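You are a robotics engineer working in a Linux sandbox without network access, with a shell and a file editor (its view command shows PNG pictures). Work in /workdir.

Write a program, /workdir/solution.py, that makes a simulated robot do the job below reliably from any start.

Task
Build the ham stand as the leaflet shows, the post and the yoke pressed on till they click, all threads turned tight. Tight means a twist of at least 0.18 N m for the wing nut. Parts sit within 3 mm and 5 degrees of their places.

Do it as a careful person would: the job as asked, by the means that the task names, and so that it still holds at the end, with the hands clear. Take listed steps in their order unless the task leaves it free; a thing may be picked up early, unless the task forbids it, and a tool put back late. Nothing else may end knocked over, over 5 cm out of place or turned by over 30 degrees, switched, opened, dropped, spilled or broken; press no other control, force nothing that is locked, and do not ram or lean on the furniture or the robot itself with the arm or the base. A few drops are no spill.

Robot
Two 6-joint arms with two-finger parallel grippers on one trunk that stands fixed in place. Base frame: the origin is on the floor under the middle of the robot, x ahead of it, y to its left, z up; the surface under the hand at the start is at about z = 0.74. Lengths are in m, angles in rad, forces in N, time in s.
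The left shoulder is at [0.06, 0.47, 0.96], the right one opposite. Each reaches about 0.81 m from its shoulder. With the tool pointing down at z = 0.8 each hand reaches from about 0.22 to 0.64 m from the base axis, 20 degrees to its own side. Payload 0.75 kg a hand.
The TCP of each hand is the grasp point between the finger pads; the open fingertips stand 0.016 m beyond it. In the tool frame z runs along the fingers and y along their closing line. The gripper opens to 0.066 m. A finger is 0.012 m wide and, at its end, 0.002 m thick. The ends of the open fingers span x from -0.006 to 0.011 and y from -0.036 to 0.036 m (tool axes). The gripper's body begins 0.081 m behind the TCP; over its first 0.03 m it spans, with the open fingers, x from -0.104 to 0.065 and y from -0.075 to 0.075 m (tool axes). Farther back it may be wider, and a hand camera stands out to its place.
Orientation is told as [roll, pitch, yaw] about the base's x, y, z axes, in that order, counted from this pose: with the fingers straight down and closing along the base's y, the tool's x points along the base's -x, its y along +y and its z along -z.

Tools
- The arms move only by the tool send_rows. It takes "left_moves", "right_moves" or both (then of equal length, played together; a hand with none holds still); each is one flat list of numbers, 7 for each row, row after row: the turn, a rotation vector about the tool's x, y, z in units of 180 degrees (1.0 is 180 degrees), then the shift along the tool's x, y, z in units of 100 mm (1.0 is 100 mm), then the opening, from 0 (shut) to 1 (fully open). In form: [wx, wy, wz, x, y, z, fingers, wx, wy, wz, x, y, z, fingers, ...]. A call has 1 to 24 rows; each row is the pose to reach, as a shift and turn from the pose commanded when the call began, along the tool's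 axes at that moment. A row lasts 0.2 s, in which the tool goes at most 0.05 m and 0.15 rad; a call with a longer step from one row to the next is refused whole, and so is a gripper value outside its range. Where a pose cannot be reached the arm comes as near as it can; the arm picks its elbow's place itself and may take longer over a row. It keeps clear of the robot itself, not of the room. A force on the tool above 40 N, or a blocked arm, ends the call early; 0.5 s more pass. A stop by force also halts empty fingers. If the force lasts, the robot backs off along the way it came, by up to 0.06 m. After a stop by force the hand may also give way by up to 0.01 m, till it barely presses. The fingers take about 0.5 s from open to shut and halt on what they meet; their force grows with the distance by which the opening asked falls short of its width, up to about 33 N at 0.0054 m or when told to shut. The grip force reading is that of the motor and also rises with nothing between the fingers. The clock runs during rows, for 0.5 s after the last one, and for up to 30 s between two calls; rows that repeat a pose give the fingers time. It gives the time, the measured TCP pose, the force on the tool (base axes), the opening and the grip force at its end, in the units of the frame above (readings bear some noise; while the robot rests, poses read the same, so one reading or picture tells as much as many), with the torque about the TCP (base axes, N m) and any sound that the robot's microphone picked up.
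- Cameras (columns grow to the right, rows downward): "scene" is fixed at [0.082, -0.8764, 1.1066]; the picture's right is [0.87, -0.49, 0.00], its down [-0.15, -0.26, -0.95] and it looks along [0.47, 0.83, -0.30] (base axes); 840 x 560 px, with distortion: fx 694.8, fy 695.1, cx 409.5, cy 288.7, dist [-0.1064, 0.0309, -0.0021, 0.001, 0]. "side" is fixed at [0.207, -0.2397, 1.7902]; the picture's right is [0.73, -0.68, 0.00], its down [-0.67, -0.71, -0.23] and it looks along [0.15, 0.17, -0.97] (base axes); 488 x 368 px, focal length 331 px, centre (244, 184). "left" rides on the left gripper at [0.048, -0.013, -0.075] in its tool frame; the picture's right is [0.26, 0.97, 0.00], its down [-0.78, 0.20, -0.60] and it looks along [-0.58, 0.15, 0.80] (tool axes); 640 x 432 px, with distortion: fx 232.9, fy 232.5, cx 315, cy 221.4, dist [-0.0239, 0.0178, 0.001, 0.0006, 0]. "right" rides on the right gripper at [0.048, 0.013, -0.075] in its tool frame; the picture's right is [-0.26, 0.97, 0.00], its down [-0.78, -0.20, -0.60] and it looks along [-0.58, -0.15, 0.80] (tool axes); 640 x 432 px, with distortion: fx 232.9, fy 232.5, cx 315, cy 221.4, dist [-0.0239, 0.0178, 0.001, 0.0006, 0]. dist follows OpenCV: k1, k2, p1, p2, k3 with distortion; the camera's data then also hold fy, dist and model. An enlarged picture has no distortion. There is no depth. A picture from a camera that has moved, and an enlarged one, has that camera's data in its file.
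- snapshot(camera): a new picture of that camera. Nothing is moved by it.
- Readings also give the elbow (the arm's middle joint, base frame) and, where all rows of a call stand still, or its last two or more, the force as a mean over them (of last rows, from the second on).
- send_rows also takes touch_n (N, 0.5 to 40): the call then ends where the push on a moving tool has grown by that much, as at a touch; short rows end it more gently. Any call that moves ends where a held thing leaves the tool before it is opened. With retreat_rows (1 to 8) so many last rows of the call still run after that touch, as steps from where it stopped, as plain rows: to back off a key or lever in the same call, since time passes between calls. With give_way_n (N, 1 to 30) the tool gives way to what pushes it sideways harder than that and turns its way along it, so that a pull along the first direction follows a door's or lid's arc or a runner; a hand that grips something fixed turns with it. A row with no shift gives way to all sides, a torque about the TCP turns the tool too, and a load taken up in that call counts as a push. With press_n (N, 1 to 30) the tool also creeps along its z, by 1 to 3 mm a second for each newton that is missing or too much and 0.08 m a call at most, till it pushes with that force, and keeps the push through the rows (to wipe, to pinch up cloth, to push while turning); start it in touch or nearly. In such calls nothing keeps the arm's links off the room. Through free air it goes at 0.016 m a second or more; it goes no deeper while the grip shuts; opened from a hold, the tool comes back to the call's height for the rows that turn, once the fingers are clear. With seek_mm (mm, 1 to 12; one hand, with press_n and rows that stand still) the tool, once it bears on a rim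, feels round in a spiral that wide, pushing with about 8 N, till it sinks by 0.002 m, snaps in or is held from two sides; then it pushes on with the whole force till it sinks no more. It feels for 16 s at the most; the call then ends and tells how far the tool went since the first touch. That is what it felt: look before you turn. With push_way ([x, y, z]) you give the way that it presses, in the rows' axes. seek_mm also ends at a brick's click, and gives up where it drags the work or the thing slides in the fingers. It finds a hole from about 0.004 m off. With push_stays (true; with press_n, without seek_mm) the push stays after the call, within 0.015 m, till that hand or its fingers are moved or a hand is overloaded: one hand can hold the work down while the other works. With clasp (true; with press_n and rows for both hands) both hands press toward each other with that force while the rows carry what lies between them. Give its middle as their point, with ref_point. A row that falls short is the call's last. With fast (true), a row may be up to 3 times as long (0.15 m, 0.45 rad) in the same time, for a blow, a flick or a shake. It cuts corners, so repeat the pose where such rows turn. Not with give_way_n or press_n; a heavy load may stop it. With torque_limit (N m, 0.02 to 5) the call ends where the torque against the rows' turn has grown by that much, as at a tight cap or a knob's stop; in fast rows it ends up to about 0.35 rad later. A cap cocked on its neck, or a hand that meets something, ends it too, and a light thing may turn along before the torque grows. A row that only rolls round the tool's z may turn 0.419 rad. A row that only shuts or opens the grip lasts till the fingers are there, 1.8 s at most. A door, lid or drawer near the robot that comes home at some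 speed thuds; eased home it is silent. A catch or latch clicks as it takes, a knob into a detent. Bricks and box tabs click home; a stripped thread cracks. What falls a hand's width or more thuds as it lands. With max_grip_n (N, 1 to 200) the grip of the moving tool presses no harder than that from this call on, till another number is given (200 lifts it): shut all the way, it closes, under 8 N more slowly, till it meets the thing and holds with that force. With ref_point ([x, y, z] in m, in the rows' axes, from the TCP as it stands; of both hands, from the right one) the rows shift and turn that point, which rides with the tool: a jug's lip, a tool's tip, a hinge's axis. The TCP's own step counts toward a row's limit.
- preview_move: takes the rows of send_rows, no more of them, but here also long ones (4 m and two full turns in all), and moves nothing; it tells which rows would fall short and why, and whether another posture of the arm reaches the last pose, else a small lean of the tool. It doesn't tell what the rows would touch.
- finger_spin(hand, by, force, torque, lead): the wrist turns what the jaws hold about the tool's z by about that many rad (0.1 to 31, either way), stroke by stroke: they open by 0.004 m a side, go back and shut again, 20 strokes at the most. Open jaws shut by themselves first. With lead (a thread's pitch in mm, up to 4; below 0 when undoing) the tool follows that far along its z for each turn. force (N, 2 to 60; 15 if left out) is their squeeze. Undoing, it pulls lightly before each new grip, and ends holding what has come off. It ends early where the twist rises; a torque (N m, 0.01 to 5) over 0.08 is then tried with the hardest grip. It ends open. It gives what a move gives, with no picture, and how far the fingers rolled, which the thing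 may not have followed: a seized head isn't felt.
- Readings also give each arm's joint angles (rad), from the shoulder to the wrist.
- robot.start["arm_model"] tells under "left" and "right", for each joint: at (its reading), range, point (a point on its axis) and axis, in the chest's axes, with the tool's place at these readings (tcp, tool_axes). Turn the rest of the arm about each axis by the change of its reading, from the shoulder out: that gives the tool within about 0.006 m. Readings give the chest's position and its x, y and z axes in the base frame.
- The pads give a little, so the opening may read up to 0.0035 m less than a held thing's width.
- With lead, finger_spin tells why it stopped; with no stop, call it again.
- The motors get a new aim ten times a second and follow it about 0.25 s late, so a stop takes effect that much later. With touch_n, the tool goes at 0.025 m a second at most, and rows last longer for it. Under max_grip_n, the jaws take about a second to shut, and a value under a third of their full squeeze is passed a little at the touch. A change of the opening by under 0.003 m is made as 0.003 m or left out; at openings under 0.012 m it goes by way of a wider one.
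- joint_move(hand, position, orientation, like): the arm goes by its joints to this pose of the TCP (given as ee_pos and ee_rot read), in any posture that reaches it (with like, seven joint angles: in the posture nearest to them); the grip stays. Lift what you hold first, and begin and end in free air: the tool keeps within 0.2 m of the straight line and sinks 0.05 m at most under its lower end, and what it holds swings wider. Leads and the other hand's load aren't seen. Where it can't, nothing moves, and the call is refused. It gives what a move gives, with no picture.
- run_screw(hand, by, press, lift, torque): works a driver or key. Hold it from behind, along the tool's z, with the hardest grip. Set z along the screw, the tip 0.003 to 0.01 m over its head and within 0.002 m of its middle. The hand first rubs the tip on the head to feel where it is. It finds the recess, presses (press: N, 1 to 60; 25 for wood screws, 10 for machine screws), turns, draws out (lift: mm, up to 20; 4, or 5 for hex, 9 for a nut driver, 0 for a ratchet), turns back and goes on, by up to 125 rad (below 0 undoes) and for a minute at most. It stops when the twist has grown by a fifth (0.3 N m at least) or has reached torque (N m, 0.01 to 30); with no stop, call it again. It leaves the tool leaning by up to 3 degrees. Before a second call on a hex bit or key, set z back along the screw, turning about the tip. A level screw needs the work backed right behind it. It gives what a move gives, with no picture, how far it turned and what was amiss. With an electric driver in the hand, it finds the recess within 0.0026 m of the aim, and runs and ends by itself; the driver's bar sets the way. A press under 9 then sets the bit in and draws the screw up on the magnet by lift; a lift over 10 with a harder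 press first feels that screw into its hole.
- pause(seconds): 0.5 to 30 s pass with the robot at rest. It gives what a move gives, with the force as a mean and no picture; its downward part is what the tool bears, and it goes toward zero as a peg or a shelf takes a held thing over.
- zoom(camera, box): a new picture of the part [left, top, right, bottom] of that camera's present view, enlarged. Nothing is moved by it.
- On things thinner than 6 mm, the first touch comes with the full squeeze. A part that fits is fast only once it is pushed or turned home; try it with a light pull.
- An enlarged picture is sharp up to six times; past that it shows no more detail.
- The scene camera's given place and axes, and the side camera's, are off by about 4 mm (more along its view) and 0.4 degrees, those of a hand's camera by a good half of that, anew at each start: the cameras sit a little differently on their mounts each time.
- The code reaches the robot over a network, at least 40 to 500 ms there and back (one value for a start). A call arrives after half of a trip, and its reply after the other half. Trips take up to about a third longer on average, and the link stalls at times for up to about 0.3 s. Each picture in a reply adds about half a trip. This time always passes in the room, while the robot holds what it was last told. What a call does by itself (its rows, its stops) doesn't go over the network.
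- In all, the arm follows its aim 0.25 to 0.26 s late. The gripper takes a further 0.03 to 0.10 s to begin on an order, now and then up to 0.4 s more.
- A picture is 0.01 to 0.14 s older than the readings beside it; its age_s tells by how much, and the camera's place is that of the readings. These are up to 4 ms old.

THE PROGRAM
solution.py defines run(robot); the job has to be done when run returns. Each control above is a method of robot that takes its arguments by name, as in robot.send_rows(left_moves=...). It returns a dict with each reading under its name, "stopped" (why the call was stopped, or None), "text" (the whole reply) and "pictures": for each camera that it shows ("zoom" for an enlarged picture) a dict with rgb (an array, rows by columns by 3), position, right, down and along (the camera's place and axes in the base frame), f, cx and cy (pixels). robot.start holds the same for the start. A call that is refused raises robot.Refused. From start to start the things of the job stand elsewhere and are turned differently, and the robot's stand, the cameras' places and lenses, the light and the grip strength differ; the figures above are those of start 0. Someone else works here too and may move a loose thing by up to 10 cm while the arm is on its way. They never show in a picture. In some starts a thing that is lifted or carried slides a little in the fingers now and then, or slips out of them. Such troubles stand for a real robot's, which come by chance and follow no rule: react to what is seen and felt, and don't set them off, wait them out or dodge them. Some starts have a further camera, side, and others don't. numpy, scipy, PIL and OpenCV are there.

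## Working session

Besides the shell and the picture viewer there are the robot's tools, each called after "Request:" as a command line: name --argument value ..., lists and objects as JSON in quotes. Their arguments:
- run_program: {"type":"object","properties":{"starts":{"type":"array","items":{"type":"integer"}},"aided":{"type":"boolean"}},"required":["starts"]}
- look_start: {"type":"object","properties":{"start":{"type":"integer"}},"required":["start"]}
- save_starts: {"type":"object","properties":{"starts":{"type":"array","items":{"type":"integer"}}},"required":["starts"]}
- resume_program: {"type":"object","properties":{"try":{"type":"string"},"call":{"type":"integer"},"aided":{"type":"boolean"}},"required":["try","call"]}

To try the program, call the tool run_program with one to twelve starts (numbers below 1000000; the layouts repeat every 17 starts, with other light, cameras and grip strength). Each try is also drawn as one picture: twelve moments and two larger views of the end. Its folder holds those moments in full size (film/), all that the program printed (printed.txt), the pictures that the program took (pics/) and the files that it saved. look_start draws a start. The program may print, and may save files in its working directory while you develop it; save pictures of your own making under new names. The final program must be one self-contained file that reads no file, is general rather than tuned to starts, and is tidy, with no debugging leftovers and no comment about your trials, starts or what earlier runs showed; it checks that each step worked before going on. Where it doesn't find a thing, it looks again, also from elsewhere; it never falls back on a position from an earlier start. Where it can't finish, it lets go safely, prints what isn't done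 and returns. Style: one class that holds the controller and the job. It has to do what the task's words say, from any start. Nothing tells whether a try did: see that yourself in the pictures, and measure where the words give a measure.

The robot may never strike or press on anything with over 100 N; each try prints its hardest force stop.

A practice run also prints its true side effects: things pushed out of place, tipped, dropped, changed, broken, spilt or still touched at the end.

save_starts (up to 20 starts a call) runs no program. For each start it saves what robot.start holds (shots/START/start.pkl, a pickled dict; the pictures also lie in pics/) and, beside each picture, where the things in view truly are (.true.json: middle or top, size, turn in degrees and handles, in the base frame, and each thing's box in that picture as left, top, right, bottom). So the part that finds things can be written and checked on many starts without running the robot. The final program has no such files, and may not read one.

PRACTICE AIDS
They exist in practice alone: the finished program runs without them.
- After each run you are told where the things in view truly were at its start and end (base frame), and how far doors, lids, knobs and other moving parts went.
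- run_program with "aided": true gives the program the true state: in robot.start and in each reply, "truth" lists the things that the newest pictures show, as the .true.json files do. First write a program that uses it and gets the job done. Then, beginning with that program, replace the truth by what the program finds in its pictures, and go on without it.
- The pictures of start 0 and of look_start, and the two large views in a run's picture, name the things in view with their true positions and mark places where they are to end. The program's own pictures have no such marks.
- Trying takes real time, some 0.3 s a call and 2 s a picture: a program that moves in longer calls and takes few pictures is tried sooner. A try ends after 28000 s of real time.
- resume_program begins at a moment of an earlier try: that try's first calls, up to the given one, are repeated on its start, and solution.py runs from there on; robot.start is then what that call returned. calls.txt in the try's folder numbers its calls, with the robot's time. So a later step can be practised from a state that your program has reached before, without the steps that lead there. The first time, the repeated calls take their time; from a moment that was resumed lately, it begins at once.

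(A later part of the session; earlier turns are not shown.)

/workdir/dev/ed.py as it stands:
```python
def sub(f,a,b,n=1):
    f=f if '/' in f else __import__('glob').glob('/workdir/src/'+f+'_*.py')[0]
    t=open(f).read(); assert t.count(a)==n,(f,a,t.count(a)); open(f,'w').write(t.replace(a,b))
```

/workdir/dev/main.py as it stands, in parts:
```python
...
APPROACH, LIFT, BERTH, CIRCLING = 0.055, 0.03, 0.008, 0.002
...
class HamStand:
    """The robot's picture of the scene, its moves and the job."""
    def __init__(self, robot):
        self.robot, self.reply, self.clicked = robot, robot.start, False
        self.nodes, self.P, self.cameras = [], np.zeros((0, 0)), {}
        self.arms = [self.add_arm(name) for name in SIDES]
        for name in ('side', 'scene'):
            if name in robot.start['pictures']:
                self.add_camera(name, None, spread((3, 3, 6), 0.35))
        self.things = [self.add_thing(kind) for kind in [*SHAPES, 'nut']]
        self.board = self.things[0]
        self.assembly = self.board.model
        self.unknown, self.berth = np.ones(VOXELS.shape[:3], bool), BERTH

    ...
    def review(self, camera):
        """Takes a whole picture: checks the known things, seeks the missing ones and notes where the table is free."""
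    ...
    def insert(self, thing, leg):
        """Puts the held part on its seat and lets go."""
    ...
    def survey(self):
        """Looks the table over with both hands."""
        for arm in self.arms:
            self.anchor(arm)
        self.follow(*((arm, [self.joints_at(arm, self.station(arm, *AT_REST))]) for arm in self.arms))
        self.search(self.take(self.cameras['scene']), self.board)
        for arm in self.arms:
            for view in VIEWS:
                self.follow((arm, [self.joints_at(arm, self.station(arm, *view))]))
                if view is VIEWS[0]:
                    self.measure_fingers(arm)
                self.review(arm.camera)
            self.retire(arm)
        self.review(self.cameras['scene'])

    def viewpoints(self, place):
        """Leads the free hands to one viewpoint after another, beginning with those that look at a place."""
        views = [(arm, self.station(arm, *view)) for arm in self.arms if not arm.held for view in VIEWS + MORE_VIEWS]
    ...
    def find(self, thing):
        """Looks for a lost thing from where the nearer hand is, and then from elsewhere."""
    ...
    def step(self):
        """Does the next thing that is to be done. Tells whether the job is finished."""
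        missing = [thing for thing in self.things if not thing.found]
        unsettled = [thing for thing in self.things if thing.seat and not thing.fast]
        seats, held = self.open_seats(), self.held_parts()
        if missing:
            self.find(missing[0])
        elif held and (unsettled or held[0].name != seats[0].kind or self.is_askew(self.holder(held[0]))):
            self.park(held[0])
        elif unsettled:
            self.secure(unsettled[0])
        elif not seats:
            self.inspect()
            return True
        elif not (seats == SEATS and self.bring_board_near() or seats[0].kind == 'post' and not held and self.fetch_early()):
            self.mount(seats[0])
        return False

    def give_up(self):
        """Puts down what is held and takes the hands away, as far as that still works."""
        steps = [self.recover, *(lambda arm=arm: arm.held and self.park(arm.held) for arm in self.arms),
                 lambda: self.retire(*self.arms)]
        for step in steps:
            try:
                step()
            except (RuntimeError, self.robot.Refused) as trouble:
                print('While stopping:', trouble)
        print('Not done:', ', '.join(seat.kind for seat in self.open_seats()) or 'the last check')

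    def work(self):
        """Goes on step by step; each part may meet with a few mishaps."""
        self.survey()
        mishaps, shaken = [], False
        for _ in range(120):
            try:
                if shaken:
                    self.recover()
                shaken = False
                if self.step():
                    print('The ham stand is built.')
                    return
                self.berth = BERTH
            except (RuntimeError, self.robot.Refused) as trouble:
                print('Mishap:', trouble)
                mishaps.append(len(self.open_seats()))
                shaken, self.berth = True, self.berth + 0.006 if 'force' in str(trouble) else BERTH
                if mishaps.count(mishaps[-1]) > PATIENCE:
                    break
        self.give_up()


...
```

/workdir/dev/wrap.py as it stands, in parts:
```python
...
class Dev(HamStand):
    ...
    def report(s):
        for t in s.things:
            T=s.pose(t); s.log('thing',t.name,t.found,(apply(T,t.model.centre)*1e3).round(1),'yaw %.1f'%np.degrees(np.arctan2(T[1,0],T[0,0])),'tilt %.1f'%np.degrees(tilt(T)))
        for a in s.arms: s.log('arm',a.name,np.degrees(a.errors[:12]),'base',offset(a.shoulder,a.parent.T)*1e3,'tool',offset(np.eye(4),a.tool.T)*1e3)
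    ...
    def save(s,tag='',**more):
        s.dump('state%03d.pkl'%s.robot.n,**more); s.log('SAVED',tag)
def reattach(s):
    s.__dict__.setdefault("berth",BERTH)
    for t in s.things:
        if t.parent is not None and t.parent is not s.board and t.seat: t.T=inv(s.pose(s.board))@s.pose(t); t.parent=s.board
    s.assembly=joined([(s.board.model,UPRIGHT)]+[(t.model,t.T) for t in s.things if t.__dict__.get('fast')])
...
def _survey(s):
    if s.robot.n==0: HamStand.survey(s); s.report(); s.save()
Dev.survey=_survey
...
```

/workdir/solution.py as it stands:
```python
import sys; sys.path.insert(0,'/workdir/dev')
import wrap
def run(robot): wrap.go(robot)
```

```bash
cd /workdir; cat src/d_motion.py src/f_handle.py
```

```text
    # ------------------------------------------------------------ moving

    def joints_at(self, arm, T):
        """The joint readings at which the tool truly is at T."""
        return joints_for(inv(self.pose(arm.parent)) @ T @ inv(arm.tool.T)) - arm.slip

    def lead(self, arm, q, way=0):
        """How far the command must lie ahead of joints that are to move a given way (-1, 0 or 1) to q."""
        torque = mechanics(q, self.load_of(arm))[1]
        return way * (STICTION + STICTION_UNDER_LOAD * abs(torque)) - SAG * torque

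    def anchor(self, arm):
        """Makes the commanded pose known by commanding, in free air, the pose that the arm is in."""
        command = arm.q + self.lead(arm, arm.q)
        T = arm.shoulder @ tool_of(command)
        angles = Rotation.from_matrix((T @ DOWN)[:3, :3]).as_euler('xyz')
        self.note(self.robot.joint_move(hand=arm.name, position=T[:3, 3].tolist(), orientation=angles.tolist(),
                                        like=list(self.reply[arm.name + '_joint angles'])))
        arm.command = command

    def send(self, tracks, **options):
        """Plays joint commands, given for each arm as rows of six angles and an opening.

        Gives why it stopped early, if it did; the commanded pose is then only roughly known until it is anchored.
        """
        dense = [[np.r_[arm.command, arm.opening]] for arm, _ in tracks]
        for goals in zip(*(rows for _, rows in tracks)):
            count = 1
            for rows, goal in zip(dense, goals):
                T = tool_of(np.linspace(rows[-1], goal, 7)[:, :6])
                steps = inv(T[:-1]) @ T[1:]
                turns = Rotation.from_matrix(steps[:, :3, :3]).magnitude()
                pace = 6 * max(norm(steps[:, :3, 3], axis=1).max() / 0.042, turns.max() / 0.125)
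                count = max(count, int(pace / (3 if np.array_equal(rows[-1][:5], goal[:5]) else 1)) + 1)
            for rows, goal in zip(dense, goals):
                rows.extend(np.linspace(rows[-1], goal, count + 1)[1:])
        for first in range(1, len(dense[0]), 24):
            moves = {}
            for (arm, _), rows in zip(tracks, dense):
                rows = np.array(rows[first:first + 24])
                steps = inv(tool_of(arm.command)) @ tool_of(rows[:, :6])
                turns = Rotation.from_matrix(steps[:, :3, :3]).as_rotvec() / np.pi
                moves[arm.name + '_moves'] = np.c_[turns, 10 * steps[:, :3, 3], rows[:, 6].clip(0, 1)].ravel().tolist()
                arm.command, arm.opening = rows[-1, :6], rows[-1, 6]
            if self.note(self.robot.send_rows(**moves, **options))['stopped']:
                for arm, _ in tracks:
                    arm.command = arm.q + self.lead(arm, arm.q)
                return self.reply['stopped']
            for arm, _ in tracks if 'out of reach' in self.reply['text'] else ():
                self.anchor(arm)
        return None

    def play(self, arm, commands):
        stopped = self.send([(arm, np.c_[commands, np.full(len(commands), arm.opening)])])
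        if stopped:
            raise RuntimeError(f'a push was stopped: {stopped}')

    def follow(self, *paths, opening=None):
        """Leads arms through joint readings, ahead of sag and friction, and then relaxes them so they don't creep."""
        tracks = []
        for arm, path in paths:
            commands, q, way = [], arm.q, 0
            for goal in path:
                way = np.where(abs(goal - q) > 0.0004, np.sign(goal - q), way)
                commands += [] if commands else [q + self.lead(arm, q, way)]
                commands.append(goal + self.lead(arm, goal, way))
                q = goal
            commands += [commands[-1]] * 3 + [q + self.lead(arm, q)]
            tracks.append((arm, np.c_[commands, np.full(len(commands), arm.opening if opening is None else opening)]))
        stopped = self.send(tracks)
        if stopped:
            raise RuntimeError(f'a move was stopped: {stopped}')

    def travel(self, arm, T, gap=None):
        """A move through free air that keeps clear of all things."""
        carried = apply(arm.held.T, PARTS[arm.held.name].skin) if arm.held else None
        path = self.way(arm, self.pose(arm.tool), T, gap or arm.gap, self.room(), carried)
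        if path is None:
            raise RuntimeError(f'the {arm.name} arm finds no free way')
        self.follow((arm, path), opening=gap and gap / FULL_OPENING)

    def line(self, arm, T, step=0.015, whole=True):
        """Joint readings on the straight way to a pose; unless the 'whole' way is needed, as far as the arm gets."""
        here = self.pose(arm.tool)
        path = self.joints_at(arm, between(here, T, int(norm(offset(here, T)[:3]) / step) + 1))
        smooth = abs(np.diff(path, axis=0, prepend=[arm.q])).max(1) < 1.2
        sound = np.logical_and.accumulate(smooth & (path[:, 4] > LEAST_BEND))
        if whole and not sound.all():
            raise RuntimeError(f'the {arm.name} arm falls short')
        return path[sound] if sound[0] else arm.q[None]

    def glide(self, arm, T, step=0.015, whole=True):
        self.follow((arm, self.line(arm, T, step, whole)))

    def lift(self, arm, height):
        self.glide(arm, raised(self.pose(arm.tool), height), whole=False)

    def leverage(self, arm, T, point, tolerances):
        """How the joints move a point that rides with the tool, and how far it is from where T has it, in tolerances."""
        here = self.pose(arm.tool)
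        weigh = carry_over(shift(here[:3, 3]), point) / tolerances[:, None]
        return weigh @ mechanics(arm.q + arm.slip)[0], weigh @ offset(here, T)

    def trim(self, arm, T, point, tolerances):
        """A short, exact move of a point, if it is worth it. As each joint that moves adds scatter, big ones may stay."""
        J, error = self.leverage(arm, T, point, tolerances)
        best, least = None, error @ error - 2
        for chosen in itertools.product((0, 1), repeat=3):
            A = J * (*chosen, 1, 1, 1)
            step = damped_inverse(A) @ error
            cost = norm(error - A @ step) ** 2 + norm(A * SCATTER) ** 2 / 2
            if cost < least and arm.q[4] + step[4] > LEAST_BEND:
                best, least = step, cost
        if best is not None:
            count = int(norm(offset(self.pose(arm.tool), T)[:3]) / 0.003) + 1
            self.follow((arm, np.linspace(arm.q, arm.q + best, count + 1)[1:]))
        return best is not None

    def circle_down(self, arm, T, point):
        """Lowers a point by shoulder and wrist while the wrist makes it circle, so that chamfers can guide it."""
        J, error = self.leverage(arm, T, point, FINE)
        path = np.linspace(arm.q, arm.q + damped_inverse(J * (0, 1, 0, 1, 1, 1)) @ error, 21)
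        left = np.arange(len(path))[::-1, None]
        circles = CIRCLING * np.minimum(1, left / 4) * np.c_[np.cos(left * np.pi / 2.5), np.sin(left * np.pi / 2.5)]
        sways = circles / FINE[:2] @ damped_inverse(J * (0, 0, 0, 1, 1, 1))[:, :2].T
        way = np.sign(path[-1] - arm.q) * (0, 1, 0, 0, 0, 0)
        rows = [q + self.lead(arm, q, way) + sway for q, sway in zip(path, sways)]
        self.play(arm, rows + rows[-1:] * 2 + [path[-1] + self.lead(arm, path[-1])])

    def push(self, arm, T, force, point, step=0.004):
        """Moves straight to a pose and bears down there at a point, by commanding past it as far as the joints yield."""
        path = self.line(arm, T, step)
        J = carry_over(shift(T[:3, 3]), point) @ mechanics(path[-1])[0]
        give = np.linspace(0, force, int(force / 5) + 2)[1:, None] * (J[:3].T @ -UP) / STIFFNESS
        way = np.sign(np.round((path[-1] - arm.q) / 0.002)).astype(int)
        rows = [q + self.lead(arm, q, way) for q in path]
        self.play(arm, rows + list(rows[-1] + give[[*range(len(give)), -1, -1]]))

    def press(self, arm, force, point):
        """Bears down at a point from where the arm has come to rest."""
        J = carry_over(shift(self.pose(arm.tool)[:3, 3]), point) @ mechanics(arm.q)[0]
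        self.play(arm, [arm.q + self.lead(arm, arm.q) - force * (J[:3].T @ UP) / STIFFNESS] * 3)

    def roll(self, arm, angle, gap, **options):
        """Sets the fingers and then turns the last joint alone to an angle."""
        opening = gap / FULL_OPENING
        return self.send([(arm, [np.r_[arm.command, opening], np.r_[arm.command[:5], angle, opening]])], **options)

    def relax(self, arm):
        self.send([(arm, [np.r_[arm.q + self.lead(arm, arm.q), arm.opening]] * 2)])

    def set_fingers(self, arm, gap):
        self.send([(arm, [np.r_[arm.command, gap / FULL_OPENING]] * 2)])

    # ------------------------------------------------------------ handling

    def station(self, arm, x, y, z, yaw, lean, roll):
        side = SIDES[arm.name]
        return shift((x, side * y, z)) @ turn(Z, -side * yaw) @ turn(Y, -lean) @ turn(X, side * roll) @ DOWN

    def retire(self, *arms):
        for arm in arms:
            T = self.station(arm, *AT_REST)
            if norm(offset(self.pose(arm.tool), T)[:3]) > 0.03:
                self.travel(arm, T, FULL_OPENING)

    def look(self, camera, *things, around=None):
        """Measures things in one picture, enlarged around some points or around the first thing."""
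        view = self.take(camera, self.corners(things[0]) if around is None else around)
        return [self.measure(view, thing) for thing in things]

    def confirm(self, arm, thing, around=None, least=SEEN):
        """Measures a thing from the hand. If it doesn't show there, it is lost or the arm is not where it seems to be."""
        scores = self.look(arm.camera, thing, *[self.board] * bool(thing.seat), around=around)
        if max(score or 0 for score in scores) < least:
            thing.found = False
            self.P[arm.at, arm.at] += np.diag(ARM_ERRORS ** 2) * (0.2 if thing is self.board else 0.02)
            raise RuntimeError(f'the {thing.name} is not where it was')

    def reach(self, thing, leg):
        """Brings the open fingers to a hold on a thing, steering by the hand's camera."""
        arm, hold = leg.arm, leg.hold
        least, thing.sought = SEEN if thing.sought or thing.seat else SURE, False

        def around():
            return apply(self.pose(thing) @ hold, box(*[(-60, 60)] * 3) * MM) if thing is self.board else None

        self.retire(*(other for other in self.arms if other is not arm and not other.leg))
        for _ in range(2):
            target = self.pose(thing) @ hold
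            self.travel(arm, backed(target, APPROACH), leg.opening)
            self.confirm(arm, thing, around(), least)
            if norm(offset(target, self.pose(thing) @ hold) / spread(15, 12)) < 1:
                break
        arm.leg = leg
        self.glide(arm, backed(self.pose(thing) @ hold, 0.02))
        self.confirm(arm, thing, around())
        self.glide(arm, backed(self.pose(thing) @ hold, 0.001), 0.005)
        for _ in range(2):
            self.look(arm.camera, thing, around=around())
            target = self.pose(thing) @ hold
            if not self.trim(arm, target, target[:3, 3], COARSE):
                break

    def grip(self, arm):
        self.set_fingers(arm, 0)
        return abs(arm.gap - arm.leg.width) < 5 * MM

    def let_go(self, arm):
        self.relax(arm)
        self.set_fingers(arm, arm.leg.opening)
        arm.held = None
        self.refresh(arm)

    def back_off(self, arm):
        arm.leg = None
        self.glide(arm, backed(self.pose(arm.tool), APPROACH), whole=False)

    def pick(self, thing, leg):
        """Takes a part and lifts it."""
        arm = leg.arm
        if arm.held is thing:
            return
        thing.doubts[leg.index] += 2
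        self.reach(thing, leg)
        if not self.grip(arm):
            self.loosen(thing, 3 * ON_SUPPORT)
            raise RuntimeError(f'the fingers missed the {thing.name}')
        thing.doubts[leg.index] -= 2
        tool = self.pose(arm.tool)
        error = offset(np.eye(4), inv(tool) @ self.pose(thing) @ leg.hold) * [1, 0, 1, 0, 1, 0]
        self.put(thing, arm.tool, tool @ nudge(np.eye(4), error) @ inv(leg.hold), IN_HAND, 1)
        arm.held = thing
        self.lift(arm, LIFT)
        self.check_hold(arm)

    def check_hold(self, arm):
        if arm.gap < arm.leg.width - 5 * MM:
            raise RuntimeError(f'the {arm.held.name} slipped out')
        if (self.look(arm.camera, arm.held)[0] or 0) < SEEN:
            self.loosen(arm.held, 8 * IN_HAND)
            self.look(arm.camera, arm.held)

    @staticmethod
    def is_askew(arm):
        return norm(offset(inv(arm.leg.hold), arm.held.T)[3:]) > ASKEW

    def setting(self, thing, leg, height):
        """The tool's pose for setting a part down; one that has turned far in the fingers is levelled in part only."""
        twist = offset(leg.goal @ inv(thing.T), leg.goal @ leg.hold)[3:]
        T = nudge(leg.goal, np.r_[0, 0, 0, twist * (1 - ASKEW / max(norm(twist), ASKEW))])
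        lowest, level = (apply(pose, thing.model.corners)[:, 2].min() for pose in (T, leg.goal))
        return raised(T, height + level - lowest) @ inv(thing.T)

    def set_down(self, thing, leg):
        """Puts the held part down on the table or on the board."""
        arm = leg.arm
        support = self.board if apply(leg.goal, thing.model.corners)[:, 2].min() > TABLE + 0.012 else None
        self.travel(arm, self.setting(thing, leg, LIFT))
        self.check_hold(arm)
        view = self.take(arm.camera)
        for other in self.things:
            if other.found and not other.fast and other is not thing:
                self.measure(view, other)
        self.glide(arm, self.setting(thing, leg, 0.008))
        self.glide(arm, self.setting(thing, leg, -0.003), 0.003)
        error = offset(leg.goal, self.pose(thing)) * [1, 1, 0, 0, 0, 1]
        self.let_go(arm)
        self.put(thing, support, nudge(leg.goal, error), ON_SUPPORT, 3)
        self.back_off(arm)
        self.confirm(arm, thing)
        thing.sought = True

    def off_seat(self, thing, goal):
        """How a part lies off its goal, in the board's axes."""
        return offset(goal, inv(self.pose(self.board)) @ self.pose(thing))

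    def study(self, arm, seat):
        """Measures the held part against what it goes on."""
        place = apply(self.pose(self.board) @ seat.T, box(*[(-55, 55)] * 2, (-10, 20)) * MM)
        self.look(arm.camera, arm.held, self.board, around=np.r_[self.corners(arm.held), place])

    def over(self, arm, goal, height, aside=0):
        """The pose of the tool that has the held part at some height over its goal."""
        return self.pose(self.board) @ shift(height * UP + aside) @ goal @ inv(arm.held.T)

    def foot(self, part):
        return apply(self.pose(part), part.model.corners[:, 2].min() * UP)

    def aim(self, arm, goal, height, aside=0):
        return self.trim(arm, self.over(arm, goal, height, aside), self.foot(arm.held), FINE)

    def bear_down(self, arm, goal, height, force):
        T = self.over(arm, goal, height)
        self.push(arm, T, force, (T @ arm.held.T)[:3, 3])

    def height_over(self, arm, seat, goal):
        self.study(arm, seat)
        return self.off_seat(arm.held, goal)[Z]

    def peck(self, arm, seat, goal, aside):
        """Lowers the held part a little, and tells whether it has begun to go on."""
        for reach in (0.0045, 0.007):
            self.circle_down(arm, self.over(arm, goal, seat.depth - reach, aside), self.foot(arm.held))
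            sunk = seat.depth - self.height_over(arm, seat, goal)
            lean = np.degrees(norm(self.off_seat(arm.held, goal)[3:5]))
            if lean > 5 or not 0.001 < sunk < 0.003:
                break
        return sunk > 0.003 and lean < 12

    def start_thread(self, arm, seat, goal, aside):
        """Turns the held nut on its stud under a light push, and tells whether it then withstands a light pull."""
        self.circle_down(arm, self.over(arm, goal, seat.depth - 0.003, aside), self.foot(arm.held))
        if self.height_over(arm, seat, goal) > seat.depth - 0.0003:
            self.bear_down(arm, goal, seat.depth - 0.002, 2)
        if self.roll(arm, STROKE + 1, 0):
            raise RuntimeError('the nut jams')
        self.lift(arm, 0.004)
        if self.height_over(arm, seat, goal) < seat.depth + 0.0005:
            return True
        self.roll(arm, -STROKE, 0)
        return False

    def engage(self, arm, seat, goal):
        """Brings the held part over its seat and tries, a little aside if need be, until it has begun to go on."""
        self.travel(arm, self.over(arm, goal, seat.depth + LIFT, seat.sideways))
        self.check_hold(arm)
        self.confirm(arm, self.board)
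        self.study(arm, seat)
        self.glide(arm, self.over(arm, goal, seat.depth + 0.006, seat.sideways), 0.008)
        if seat.sideways.any():
            self.study(arm, seat)
            self.glide(arm, self.over(arm, goal, seat.depth + 0.005, 0.05 * seat.sideways), 0.005)
        for attempt in range(6):
            aside = min(attempt // 2, 1) * 0.0012 * np.array([np.cos(2.4 * attempt), np.sin(2.4 * attempt), 0])
            for _ in range(2):
                self.study(arm, seat)
                if self.is_askew(arm):
                    raise RuntimeError(f'the {arm.held.name} has turned in the fingers')
                if not self.aim(arm, goal, seat.depth + 0.003, aside):
                    break
            if (self.start_thread if seat.fastening == 'thread' else self.peck)(arm, seat, goal, aside):
                return
            self.lift(arm, seat.depth + 0.005 - self.off_seat(arm.held, goal)[Z])
        raise RuntimeError(f'the {arm.held.name} does not go on')

    def sink(self, arm, seat, goal):
        """Pushes the held part right down, or at least down to where it has to click."""
        for force in (3, 10, 16):
            self.bear_down(arm, goal, 0, force)
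            self.relax(arm)
            height = self.height_over(arm, seat, goal)
            if self.clicked if seat.fastening else height < 0.0015:
                return
        if height > (0.005 if seat.fastening else 0.0025):
            raise RuntimeError(f'the {arm.held.name} sticks on the way')

    def insert(self, thing, leg):
        """Puts the held part on its seat and lets go."""
        arm, seat, goal = leg.arm, leg.seat, inv(self.pose(self.board)) @ leg.goal
        self.clicked = False
        if seat.fastening == 'thread':
            self.engage(arm, seat, goal @ turn(Z, self.joints_at(arm, leg.goal @ leg.hold)[5] + STROKE))
        else:
            self.engage(arm, seat, goal)
            self.sink(arm, seat, goal)
        T = self.pose(thing)
        self.let_go(arm)
        thing.seat = seat
        self.put(thing, self.board, T, ANY_WAY, 1)
        self.back_off(arm)
        if seat.fastening == 'thread':
            self.centre(thing, seat.depth - 0.0018)
        elif self.clicked or not seat.fastening:
            self.settle(thing, arm.camera)

    def centre(self, thing, height):
        """Notes that a part is on its seat, at some height; only one that can swivel keeps its heading."""
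        seat, turned = thing.seat, heading(thing.T)
        turned = turned if seat.play[5] > np.radians(1) else np.pi * round(turned / np.pi)
        self.put(thing, self.board, self.pose(self.board) @ raised(seat.T, height) @ turn(Z, turned), seat.play, 1)

    def check_seat(self, thing, camera):
        """Makes sure that a part is at its place; one that is not has to be put on again."""
        self.set_fast(thing, False)
        score = self.look(camera, self.board, thing, around=self.corners(thing))[1] or 0
        if score < SEEN and not self.find_on_seat(camera, thing):
            thing.found = False
            raise RuntimeError(f'the {thing.name} does not show at its place')
        errors = np.array([self.off_seat(thing, thing.seat.T @ S) for S in PARTS[thing.name].symmetries])
        errors[:, 5] *= thing.name not in ('ring', 'nut')
        if abs(errors / spread(2.5, 3.5)).max(1).min() > 1:
            thing.seat = thing.seat if thing.seat.fastening else None
            raise RuntimeError(f'the {thing.name} sits askew')
        self.set_fast(thing, True)

    def set_fast(self, thing, fast):
        thing.fast = fast
        self.assembly = joined([(self.board.model, UPRIGHT)] + [(part.model, part.T) for part in self.things if part.fast])

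    def settle(self, thing, camera):
        """Notes that a part is home, on the strength of its click or else of a look."""
        self.centre(thing, 0)
        if self.clicked and thing.seat.fastening == 'click':
            self.set_fast(thing, True)
        else:
            self.check_seat(thing, camera)

    def press_home(self, thing):
        """Presses on a part's top with the shut fingers, harder and harder, until it clicks."""
        leg = self.fastening_hold(thing, 0.0)
        arm, self.clicked = leg.arm, False
        self.reach(thing, leg)
        tip = apply(self.pose(arm.tool), FINGER_END * MM)
        self.push(arm, raised(self.pose(thing) @ leg.hold, -0.003), 3, tip)
        for force in (14, 20, 26, 30, 33, 33):
            if not self.clicked:
                self.press(arm, force, tip)
        self.relax(arm)
        self.back_off(arm)
        self.settle(thing, arm.camera if self.clicked else self.camera_on(thing))

    def twist(self, arm):
        return self.reply[arm.name + '_ft_torque'][Z]

    def tighten(self, nut):
        """Runs a nut down by half turns of its hub; when it gets hard to turn, goes on in small steps till it is tight."""
        leg = self.fastening_hold(nut, CLEAR_OF_WINGS)
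        arm, friction = leg.arm, []
        self.reach(nut, leg)
        for _ in range(18):
            before, tight = arm.q[5], False
            stopped = self.roll(arm, STROKE, 0, torque_limit=0.15)
            if not stopped:
                friction.append(self.twist(arm))
            while stopped and not tight and arm.command[5] < STROKE + 1 and arm.gap > 0.01:
                self.roll(arm, arm.command[5] + 0.025, 0)
                tight = self.twist(arm) > TIGHT + np.median(friction or [0.2])
            turned, after = (arm.q[5] - before) * (arm.gap > 0.01), arm.q[5]
            nut.T = nut.T @ turn(Z, -turned)
            self.centre(nut, max(0, self.off_seat(nut, nut.seat.T)[Z] - PITCH * turned / (2 * np.pi)))
            if stopped:
                self.set_fingers(arm, CLEAR_OF_WINGS)
                self.anchor(arm)
            if tight and self.off_seat(nut, nut.seat.T)[Z] < 0.002:
                self.back_off(arm)
                self.find_on_seat(arm.camera, nut)
                self.settle(nut, arm.camera)
                return
            self.roll(arm, after - np.pi, CLEAR_OF_WINGS)
            around = apply(self.pose(nut), box(*[(-50, 50)] * 3) * MM)
            if (self.look(arm.camera, self.board, nut, around=around)[1] or 0) < SURE:
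                if not self.find_on_seat(arm.camera, nut):
                    nut.found = False
                    raise RuntimeError('the nut does not show on its stud')
            T = min(self.pose(nut) @ nut.seat.holds, key=lambda T: abs(self.joints_at(arm, T)[5] + STROKE))
            if abs(self.joints_at(arm, T)[5] - arm.q[5]) > 0.3:
                self.roll(arm, self.joints_at(arm, T)[5], CLEAR_OF_WINGS)
            self.trim(arm, T, T[:3, 3], spread((1.2, 1.2, 1.5), (2, 2, 10)))
        raise RuntimeError('the nut does not get tight')

    def slide(self, path):
        """Slides the board along a path by those of its handles that are within reach."""
        handles = [handle for handle in self.handles_for(path, self.room(self.board)) if handle.cost < np.inf]
        for handle in handles:
            self.reach(self.board, handle)
        for handle in handles:
            if not self.grip(handle.arm):
                raise RuntimeError('the fingers missed the board')
        start = self.pose(self.board)
        moves = between(start, path[-1], int(norm((path[-1] - start)[:3, 3]) / 0.008) + 3) @ inv(start)
        tools = [self.pose(handle.arm.tool) for handle in handles]
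        try:
            self.follow(*((handle.arm, self.joints_at(handle.arm, moves @ T)) for handle, T in zip(handles, tools)))
        finally:
            handle, T = max(zip(handles, tools), key=lambda pair: pair[0].arm.gap)
            moved = self.pose(handle.arm.tool) @ inv(T) @ start
            self.put(self.board, None, nudge(start, offset(start, moved) * [1, 1, 0, 0, 0, 1]), ON_SUPPORT, 4)
        for handle in handles:
            self.let_go(handle.arm)
        for handle in handles:
            self.back_off(handle.arm)
            self.confirm(handle.arm, self.board)
```

```bash
cd /workdir; cat src/e_plan.py; cat dev/mk.py dev/ed.py dev/dry.py
```

```text
    # ------------------------------------------------------------ planning

    def room(self, *but, planned=()):
        """Height maps of what the hands must keep off at work ('hard') and on the way ('wide'), and had better ('soft').

        Other things are only known as what no picture showed to be table, so just their lower part is taken as certain.
        The 'planned' seats count as filled.
        """
        levels = np.cumprod(self.unknown, 2).sum(2).repeat(2, 0).repeat(2, 1)
        nearest = ndimage.minimum_filter1d((levels == 0).argmax(0) + 1000 * (levels > 0).all(0), 121)
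        brink = np.arange(MAP_SIZE[0])[:, None] < nearest
        others = np.where(brink, TABLE, np.r_[TABLE, LEVELS[1:], 1.05][levels]).astype(np.float32)
        solids = [V for thing in self.things if thing.found and thing not in but and not self.holder(thing)
                  for V in solids_at(thing.model, self.pose(thing))]
        heights = heights_of(*solids, *(V for seat in planned for V in solids_at(seat.body, self.pose(self.board) @ seat.T)))
        hard = grown(np.maximum(heights, others.clip(max=TABLE + 0.04)), 3 * MM)
        return Bag(hard=hard, wide=np.maximum(hard, grown(heights, self.berth)),
                   soft=grown(np.maximum(heights, others), 10 * MM), heights=heights, taken=np.uint8(levels > 0))

    def holder(self, thing):
        return next((arm for arm in self.arms if arm.held is thing), None)

    def crowding(self, arm, T, gaps, room, margin=None, carried=None):
        """For poses of the tool: nought if the arm is well clear, one if it is close to something, else infinite.

        Poses that are passed on the way have a 'margin' of height, and have to keep wider off.
        """
        forearm = self.pose(arm.parent) @ joint_frames(np.nan_to_num(self.joints_at(arm, T) + arm.slip))[2]
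        hand = apply(T, hand_points(np.broadcast_to(gaps, len(T)))) - HAND_MARGIN[:, None] * UP
        limit, margin = (room.hard, 0) if margin is None else (room.wide, margin)
        bodies = [(hand, limit), (apply(forearm, FOREARM_SKIN) - 0.015 * UP, limit)]
        cost = np.where(hand[..., 0].min(1) < TRUNK, np.inf, 0)
        for points, limit in bodies + ([] if carried is None else [(apply(T, carried), room.hard)]):
            cells, height = cells_of(points), points[..., 2] - margin
            cost = np.maximum(cost, np.where((height < limit[cells]).any(1), np.inf, (height < room.soft[cells]).any(1)))
        return cost

    def effort(self, arm, T, lift, caution=0):
        """How awkward it is to reach tool poses, to back away and to lift from them; 'caution' shuns a stretched arm."""
        ways = (T, backed(T, APPROACH), raised(T, lift))
        q = [self.joints_at(arm, way) for way in ways]
        twisted = np.max([abs(other - q[0]).max(-1) for other in q[1:]], 0) > 1
        stretch = np.nan_to_num(1 - (np.min(q, 0)[..., 2] - LOWEST[2]) / 0.3).clip(0, 1)
        near_trunk = norm(backed(ways[1], WRIST_TO_TOOL)[..., :2, 3], axis=-1) < TRUNK + 0.07
        cost = sum(map(strain, q)) / 2 + 0.5 * tilt(T) ** 2 + caution * stretch ** 2
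        return np.where(twisted | near_trunk, np.inf, cost)

    def closeness(self, arm, T, gaps, room):
        """The crowding at grasps and on the way to them."""
        cost = self.crowding(arm, T, gaps, room)
        for back in (0.02, APPROACH):
            free = np.flatnonzero(cost < np.inf)
            if len(free):
                cost[free] = np.maximum(cost[free], self.crowding(arm, backed(T[free], back), gaps[free], room))
        return cost

    def stops_for(self, thing, room, rests, bound_for, keep_off=0):
        """Poses in which a part can be put down on free table or on the board, mostly on its way to some pose."""
        board, poses = self.pose(self.board), []
        holes = footprint(apply(board, box((70, 155), (-25, 25), (0,)) * MM))
        on_board = (room.heights > BOARD_TOP - 0.003) & (room.heights < BOARD_TOP + 0.003)
        free_board = (grown(np.uint8(~on_board | holes), 8 * MM) == 0) & (PARTS[thing.name].colour != 'wood')
        free_table = grown(np.uint8((room.heights > TABLE + MM) | room.taken), 12 * MM) == 0
        places = np.array(list(itertools.product(np.arange(0.28, 0.7, 0.02), np.arange(-0.5, 0.5, 0.02), [0])))
        off_table, off_board = np.broadcast_to(keep_off, (2, *MAP_SIZE))
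        for rest, period in rests:
            for yaw in np.radians(np.arange(0, period, 15)):
                T = turn(Z, yaw + heading(board)) @ rest
                T[:2, 3] -= apply(T, thing.model.centre)[:2]
                cells = cells_of(apply(T, PARTS[thing.name].skin[::3]) + places[:, None])
                for free, level in ((free_table & (off_table == 0), TABLE), (free_board & (off_board == 0), board[2, 3])):
                    poses += list(shift(places[free[cells].all(1)] + level * UP) @ T)
        poses = np.reshape(poses, (-1, 4, 4))
        detour = sum(norm((poses - T)[:, :2, 3], axis=1) for T in (self.pose(thing), bound_for))
        return poses[np.argsort((detour + 0.2) ** 2 * np.random.default_rng(0).random(len(poses)))[:1500]]

    def to_seat(self, thing, seat, room):
        """The first leg of the best way to a part's seat, or None."""
        part, goal = PARTS[thing.name], self.pose(self.board) @ seat.T
        return self.route(thing, goal[None], self.stops_for(thing, room, part.rests + part.stands, goal), room, room, seat)

    def to_free_place(self, thing, room, area, planned=()):
        """The leg to a place off an area of the table and off the ends of the board, where hands have to work; or None."""
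        later = self.room(thing, planned=planned)
        ends = [apply(self.pose(self.board), box(span, (-90, 90), (0,)) * MM) for span in ((-135, -55), (150, 200))]
        area = grown(area | footprint(*solids_at(thing.model, self.pose(thing))), 0.01)
        goals = self.stops_for(thing, later, PARTS[thing.name].rests, self.pose(self.board), [area, footprint(*ends)])
        return self.route(thing, goals, goals[:0], room, later)

    def route(self, thing, goals, stops, room, later, seat=None):
        """The first leg of the best way to bring a part to one of its goals, with up to two stops, or None.

        The part is taken in the room as it is now, and has to be within reach at its goal in the 'later' one.
        """
        part, start = PARTS[thing.name], self.pose(thing)
        grasps, poses = part.grasps, np.concatenate([start[None], goals, stops])
        at_goal = (np.arange(len(poses)) > 0) & (np.arange(len(poses)) <= len(goals))
        holds, seated = part.symmetries[:, None] @ grasps.T, at_goal & bool(seat)
        n, s, g = self.holds_above_ground(thing, poses, holds, seated)
        extra = grasps.cost / 2 + np.where(seated[:, None], grasps.seating, 0)
        lift = LIFT + seated[n] * (seat.depth if seat else 0)
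        cost = np.full((len(poses), len(holds), 2, len(grasps.T)), np.inf, np.float32)
        for a, arm in enumerate(self.arms):
            cost[n, s, a, g] = self.effort(arm, poses[n] @ holds[s, g], lift[:, None]) + extra[n, g] + thing.doubts[a, g] / 2
        checked, holder = np.zeros(len(poses), bool), self.holder(thing)
        if holder:
            cost[0], checked[0] = np.inf, True
            cost[(0, holder.leg.symmetry, *holder.leg.index)] = 0
        around = apply(poses, part.skin[::7])
        cramped = grown(np.uint8(later.taken | (later.heights > TABLE + MM)), 0.035)[cells_of(around)].mean(1)
        distance, on_board = norm(poses[:, :2, 3] - start[:2, 3], axis=1), around[..., 2].min(1) > TABLE + 0.02
        stay = 1.5 + distance * (1 if seat else 3) + np.where(on_board, 0.3 if seat else 1.5, 2 * cramped)
        while visits := cheapest_visits(cost.min(1), stay, at_goal):
            fresh = list({n for n, _, _ in visits if not checked[n]})
            for n, (a, arm) in itertools.product(fresh, enumerate(self.arms)):
                s, g = np.nonzero(cost[n, :, a] < np.inf)
                if len(s):
                    cost[n, s, a, g] += self.closeness(arm, poses[n] @ holds[s, g], grasps.opening[g], later if n else room)
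            checked[fresh] = True
            if fresh:
                continue
            visits = [(n, cost[n, :, a, g].argmin(), a, g) for n, a, g in visits]
            for n, s, a, g in visits[bool(holder):]:
                if not self.gets_to(self.arms[a], thing, poses[n], holds[s, g], g, later if n else room, seated[n] and seat):
                    near = 1 + np.flatnonzero(norm((poses[1:] - poses[n])[:, :2, 3], axis=1) < 0.03)
                    cost[(near, slice(None), a) if n and not seated[n] else (n, s, a, g)] = np.inf
                    break
            else:
                (_, first, a, g), (there, second, _, _) = visits[:2]
                return Bag(arm=self.arms[a], index=(a, g), symmetry=first, hold=holds[first, g], width=grasps.width[g],
                           opening=grasps.opening[g], goal=poses[there] @ holds[second, g] @ inv(holds[first, g]),
                           seat=seat if at_goal[there] else None, thing=thing)
        return None

    def gets_to(self, arm, thing, T, hold, g, room, seat):
        """Whether there are free ways between the arm's rest and a part at some pose, with the part and without it."""
        part, rest, above = PARTS[thing.name], self.station(arm, *AT_REST), LIFT * UP
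        if seat:
            above = above + seat.depth * UP + self.pose(self.board)[:3, :3] @ seat.sideways
        ends = [(backed(T @ hold, APPROACH), part.grasps.opening[g], None),
                (shift(above) @ T @ hold, part.grasps.width[g], apply(inv(hold), part.skin))]
        return all(self.way(arm, rest, end, gap, room, carried) is not None for end, gap, carried in ends)

    @staticmethod
    def holds_above_ground(thing, poses, holds, seated):
        """The indices of pose, symmetry and grasp at which the hand points down and clears what the part rests on."""
        rows, kinds = np.unique(poses[:, 2, :3].round(3) + 0.0, axis=0, return_inverse=True)
        points = hand_points(PARTS[thing.name].grasps.opening)
        down, clear = [], []
        for up in rows:
            ups = up @ holds[..., :3, :3]
            lowest = ((ups[:, :, None] * points).sum(-1) - HAND_MARGIN).min(-1) + holds[..., :3, 3] @ up
            down.append(ups[..., 2] < -0.15)
            clear.append(lowest > (thing.model.corners @ up).min())
        return np.nonzero(np.array(down)[kinds] & (np.array(clear)[kinds] | seated[:, None, None]))

    def fastening_hold(self, thing, opening):
        """The best arm and hold for pressing a part home or for turning it."""
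        holds, room = thing.seat.holds, self.room(thing)
        T = self.pose(thing) @ holds
        costs = [self.effort(arm, T, LIFT) + self.closeness(arm, T, np.full(len(T), opening), room) + 4 * tilt(T) ** 2
                 + 0.3 * abs(np.nan_to_num(self.joints_at(arm, T)[:, 5]) + STROKE) for arm in self.arms]
        a, g = np.unravel_index(np.argmin(costs), np.shape(costs))
        if costs[a][g] == np.inf:
            raise RuntimeError(f'the {thing.name} is out of reach')
        return Bag(arm=self.arms[a], hold=holds[g], opening=opening)

    def ways_up(self, arm, T, gap, room, carried):
        """Free straight ways up from a pose, also slanting to the shoulder or aside, as joint readings with their cost."""
        inward = (self.pose(arm.parent) - T)[:3, 3] * [1, 1, 0]
        ways = [Bag(path=self.joints_at(arm, T[None]), cost=0)]
        for height, (pull, aside) in itertools.product(RISES, SLANTS):
            step = height * UP + pull * inward + aside * np.cross(UP, inward)
            line = between(T, shift(step) @ T, 3 * int(norm(step) / 0.036 + 1))
            path = np.r_[ways[0].path, self.joints_at(arm, line[2::3])]
            if strain(path[-1]) < np.inf and abs(np.diff(path, axis=0)).max() < 0.5:
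                crowding = self.crowding(arm, line, gap, room, 0, carried)
                if crowding[1 if pull else -1:].max() < np.inf:
                    ways.append(Bag(path=path, cost=norm(step) + 0.05 * crowding.clip(max=10).sum()))
        return ways

    def way(self, arm, here, there, gap, room, carried=None):
        """Joint readings that lead from one pose to another, as low as is safe; or None."""
        best, least = None, np.inf
        pairs = list(itertools.product(*(self.ways_up(arm, T, gap, room, carried) for T in (here, there))))
        tops = tool_of(np.array([(up.path[-1], down.path[-1]) for up, down in pairs]))[..., :3, 3]
        costs = [up.cost + down.cost for up, down in pairs] + norm(tops[:, 0] - tops[:, 1], axis=1)
        for k in np.argsort(costs):
            if costs[k] < least:
                up, down = (way.path for way in pairs[k])
                across = np.linspace(up[-1], down[-1], int(abs(up[-1] - down[-1]).max() / 0.04) + 3)
                margin = 0.02 * np.sin(np.linspace(0, np.pi, len(across)))[:, None] ** 0.5 * min(1, len(across) / 10)
                T = self.pose(arm.parent) @ tool_of(across + arm.slip) @ arm.tool.T
                cost = costs[k] + 0.4 * self.crowding(arm, T, gap, room, margin, carried).max()
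                if cost < least:
                    best, least = np.r_[up[1:], across[[0, -1]], down[::-1]], cost
        return best

    def seat_effort(self, boards):
        """How awkward all the steps would be with the board at some poses."""
        board, total = self.pose(self.board), 0
        solids = solids_at(self.board.model, board)
        moves = (boards @ inv(board))[:, None]
        for seat in SEATS:
            part, grasps = PARTS[seat.kind], PARTS[seat.kind].grasps
            T = board @ seat.T @ part.symmetries[::1 + len(part.symmetries) // 20, None] @ grasps.T
            g = np.broadcast_to(np.arange(len(grasps.T)), T.shape[:2])
            T, g = T[grasps.seating[g] < np.inf], g[grasps.seating[g] < np.inf]
            heights = heights_of(*solids)
            points = apply(T, hand_points(grasps.opening[g])) - HAND_MARGIN[:, None] * UP
            hard, soft = ((points[..., 2] < grown(heights, m)[cells_of(points)]).any(1) for m in (3 * MM, 10 * MM))
            cost = (grasps.cost[g] + grasps.seating[g] + soft)[~hard]
            efforts = [(self.effort(arm, moves @ T[~hard], LIFT + seat.depth, 3) + cost).min(1) for arm in self.arms]
            total = total + np.min(efforts, 0)
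            solids += solids_at(seat.body, board @ seat.T)
        return total

    def handles_for(self, path, room=None):
        """Arms and holds for sliding the board along a path, with their effort."""
        choices = []
        left_first = apply(path[0], PIN * MM)[1] > apply(path[0], MORTISE * MM)[1]
        for arm, handle in zip(self.arms if left_first else self.arms[::-1], HANDLES):
            T = path[[0, len(path) // 2, -1], None] @ handle.T
            pull = (T[-1] - T[0])[:, :3, 3]
            across = (pull * T[0, :, :3, X]).sum(1) ** 2 / ((pull ** 2).sum(1) + 1e-4)
            cost = self.effort(arm, T, 0.01).max(0) + handle.cost + across * (handle is HANDLES[0])
            free = np.flatnonzero(cost < np.inf)
            if room and len(free):
                cost[free] += self.closeness(arm, T[0, free], handle.opening[free], room)
            g = cost.argmin()
            choices.append(Bag(arm=arm, hold=handle.T[g], opening=handle.opening[g], width=handle.width[g], cost=cost[g]))
        return choices

    def sweep(self, goal, room):
        """The board's path to a pose, the area it covers, the parts in its way and whether anything else is."""
        board = self.pose(self.board)
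        path = np.r_[board[None], between(board, goal, 8)]
        prints = [apply(T, self.board.model.solids[0]) for T in path]
        now, area = footprint(prints[0]), footprint(*prints)
        blocked = (grown(area, 8 * MM) & room.taken & (grown(now, 10 * MM) == 0)).sum() > 12
        area = grown(area, 14 * MM) | grown(footprint(prints[-1]), 26 * MM)
        in_way = [thing for thing in self.things[1:] if thing.found and thing.parent is None
                  and area[cells_of(apply(self.pose(thing), PARTS[thing.name].skin))].any()]
        return Bag(path=path, area=area, in_way=in_way, blocked=blocked)

    def work_place(self):
        """The sweep that brings all steps within easy reach, or None if the board had best stay."""
        board, room = self.pose(self.board), self.room()
        goals = []
        for x, y, yaw in itertools.product(np.arange(0.32, 0.55, 0.02), np.arange(-0.28, 0.29, 0.02), range(-24, 25, 8)):
            T = turn(Z, np.radians(yaw)) @ board
            goals.append(shift(np.r_[[x, y] - apply(T, MORTISE * MM)[:2], 0]) @ T)
        goals = np.array([T for T in goals if norm((T - board)[:3, 3]) < 0.32])
        costs = (2 * self.seat_effort(goals) + 6 * norm((goals - board)[:, :3, 3], axis=1)
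                 + 2 * norm((goals - board)[:, :2, 0], axis=1) ** 2)
        best, least = None, 2 * self.seat_effort(board[None])[0] - 4
        for goal, cost in sorted(zip(goals, costs), key=lambda pair: pair[1]):
            if cost >= least:
                break
            sweep = self.sweep(goal, room)
            cost += 1.2 * len(sweep.in_way)
            if cost < least and not sweep.blocked:
                whole, rest = (sum(handle.cost for handle in self.handles_for(sweep.path[k:])) / 2 for k in (0, 4))
                if cost + min(whole, rest + 2) < least:
                    best, least = sweep, cost + min(whole, rest + 2)
        return best
import glob
open('/workdir/dev/main.py','w').write(''.join(open(f).read() for f in sorted(glob.glob('/workdir/src/?_*.py'))))
def sub(f,a,b,n=1):
    f=f if '/' in f else __import__('glob').glob('/workdir/src/'+f+'_*.py')[0]
    t=open(f).read(); assert t.count(a)==n,(f,a,t.count(a)); open(f,'w').write(t.replace(a,b))
"""dry run of the planner: ideal moves, no pictures"""
from u3 import *
import sys
class Dry(HamStand):
    def follow(s,*paths,opening=None):
        for arm,p in paths:
            p=np.array(p)
            if np.isnan(p).any(): raise RuntimeError('nan path')
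            s.worst=min(s.worst,np.minimum(p-LOWEST,HIGHEST-p).min()); arm.q=p[-1]; s.refresh(arm)
            if opening is not None: arm.gap=opening*FULL_OPENING
    def send(s,*a,**k): pass
    def anchor(s,arm): pass
    def take(s,*a): return None
    def measure(s,v,t): return 1.
    def trim(s,*a): return False
    def set_fingers(s,arm,gap): arm.gap=gap or arm.leg.width-1e-3
    def peck(s,*a): return True
    start_thread=peck
    def sink(s,arm,seat,goal): s.glide(arm,s.over(arm,goal,0)); s.clicked=True; (seat.fastening and s.fastening_hold(Bag(seat=seat,parent=s.board,T=goal,name=seat.kind),0.)) if 0 else 0
    def check_seat(s,t,c): t.fast=True
    def tighten(s,nut):
        leg=s.fastening_hold(nut,CLEAR_OF_WINGS); s.reach(nut,leg); s.back_off(leg.arm); s.centre(nut,0); nut.fast=True; s.trace.append('tight'+leg.arm.name[0].upper())
    def pick(s,t,leg):
        s.n+=1
        if s.n==s.when and t.parent is None:
            for _ in range(200):
                d=s.rng.uniform(.04,.1); a=s.rng.uniform(0,7); T=s.pose(t); c=apply(T,t.model.centre)*[1,1,0]
                T=shift(c+[d*np.cos(a),d*np.sin(a),0])@turn(Z,s.rng.uniform(-1.8,1.8))@shift(-c)@T; r=s.room(t)
                if free(s,t,T,.003): t.T=T; s.trace.append('MOVED'); s.travel(leg.arm,backed(s.pose(t)@leg.hold,APPROACH)) if 0 else 0; raise RuntimeError('moved')
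        s.trace.append(t.name+leg.arm.name[0].upper()+('*' if leg.seat else '')); HamStand.pick(s,t,leg)
    def slide(s,p): s.trace.append('slide'); HamStand.slide(s,p)
    def recover(s):
        for a in s.arms:
            if a.leg and not a.held: s.back_off(a)
def free(s,t,T,m):
    r=s.room(t); P=apply(T,PARTS[t.name].skin); c=apply(T,t.model.centre)
    return not grown(np.uint8((r.heights>TABLE+MM)|r.taken),m)[cells_of(P)].any() and .3<c[0]<.68 and abs(c[1])<.47
def load(run,k=None):
    d=glob.glob(f'/workdir/runs/{run}*')[0]; f=f'{d}/state{k:03d}.pkl' if k else sorted(glob.glob(d+'/state*.pkl'))[0]
    s=HamStand.__new__(HamStand); s.__dict__.update(undump(f)); reattach(s); return s
def dry(s,seed,shuffle,when=None):
    s.__class__=Dry; s.trace=[]; s.worst=9; s.rng=rng=np.random.default_rng(seed); s.n=0; s.when=when; t0=time.time(); bad=0
    if shuffle:
        s.board.T=shift(np.r_[rng.uniform(-.02,.01),rng.uniform(-.03,.03),0])@s.board.T@turn(Z,rng.uniform(-.06,.06))
        for t in s.things[1:]*2:
            for _ in range(100):
                T=s.pose(t); c=apply(T,t.model.centre)*[1,1,0]; T=shift(c+np.r_[rng.uniform(-shuffle,shuffle,2),0])@turn(Z,rng.uniform(-1,1)*(.3 if t.name=='post' else 3.2))@shift(-c)@T
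                if free(s,t,T,.016): t.T=T; break
    s.first=plot(s)
    for _ in range(45):
        try:
            if s.step(): return True,' '.join(s.trace)+' | %.0fs room %.2f'%(time.time()-t0,s.worst)
        except RuntimeError as e:
            if str(e)!='moved':
                s.trace.append('!%s(%s)'%(e,'>'.join(x.name for x in traceback.extract_tb(e.__traceback__)[2:]))); bad+=1
                if bad>1: break
                try: s.recover()
                except RuntimeError: break
    return False,' '.join(s.trace)
if __name__=='__main__':
    for run,k in(('027_start103',None),('027_start110',167),('027_start110',None),('027_start108',None)): print(run,*dry(load(run,k),0,0),flush=True)
```

```bash
cd /workdir/dev && cat > /tmp/e.py <<'EOF'
import sys; sys.path.insert(0,'/workdir/dev')
from ed import sub
sub('g','''        self.review(self.cameras['scene'])

    def viewpoints''','''        self.review(self.cameras['scene'])
        self.surveyed = True

    def viewpoints''')
sub('g','''        if missing:
            self.find(missing[0])''','''        if not self.surveyed:
            self.survey()
        elif missing:
            self.find(missing[0])''')
sub('g','''        self.survey()
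        mishaps, shaken''','''        mishaps, shaken''')
sub('g','''except (RuntimeError, self.robot.Refused) as trouble:''','''except (RuntimeError, ValueError, self.robot.Refused) as trouble:''',2)
sub('c','''        self.robot, self.reply, self.clicked = robot, robot.start, False''','''        self.robot, self.reply, self.clicked, self.surveyed = robot, robot.start, False, False''')
sub('/workdir/dev/wrap.py','''    if s.robot.n==0: HamStand.survey(s); s.report(); s.save()''','''    HamStand.survey(s); s.report(); s.save()''')
sub('/workdir/dev/wrap.py','''    s.__dict__.setdefault("berth",BERTH)''','''    s.__dict__.setdefault("berth",BERTH); s.__dict__.setdefault("surveyed",True)''')
EOF
python3 /tmp/e.py && python3 mk.py && python3 -c "import main" && cp /workdir/solution.py /workdir/dev/dev_solution.txt && cp main.py /workdir/solution.py && wc /workdir/solution.py
```

```text
  1920  12519 103265 /workdir/solution.py
```

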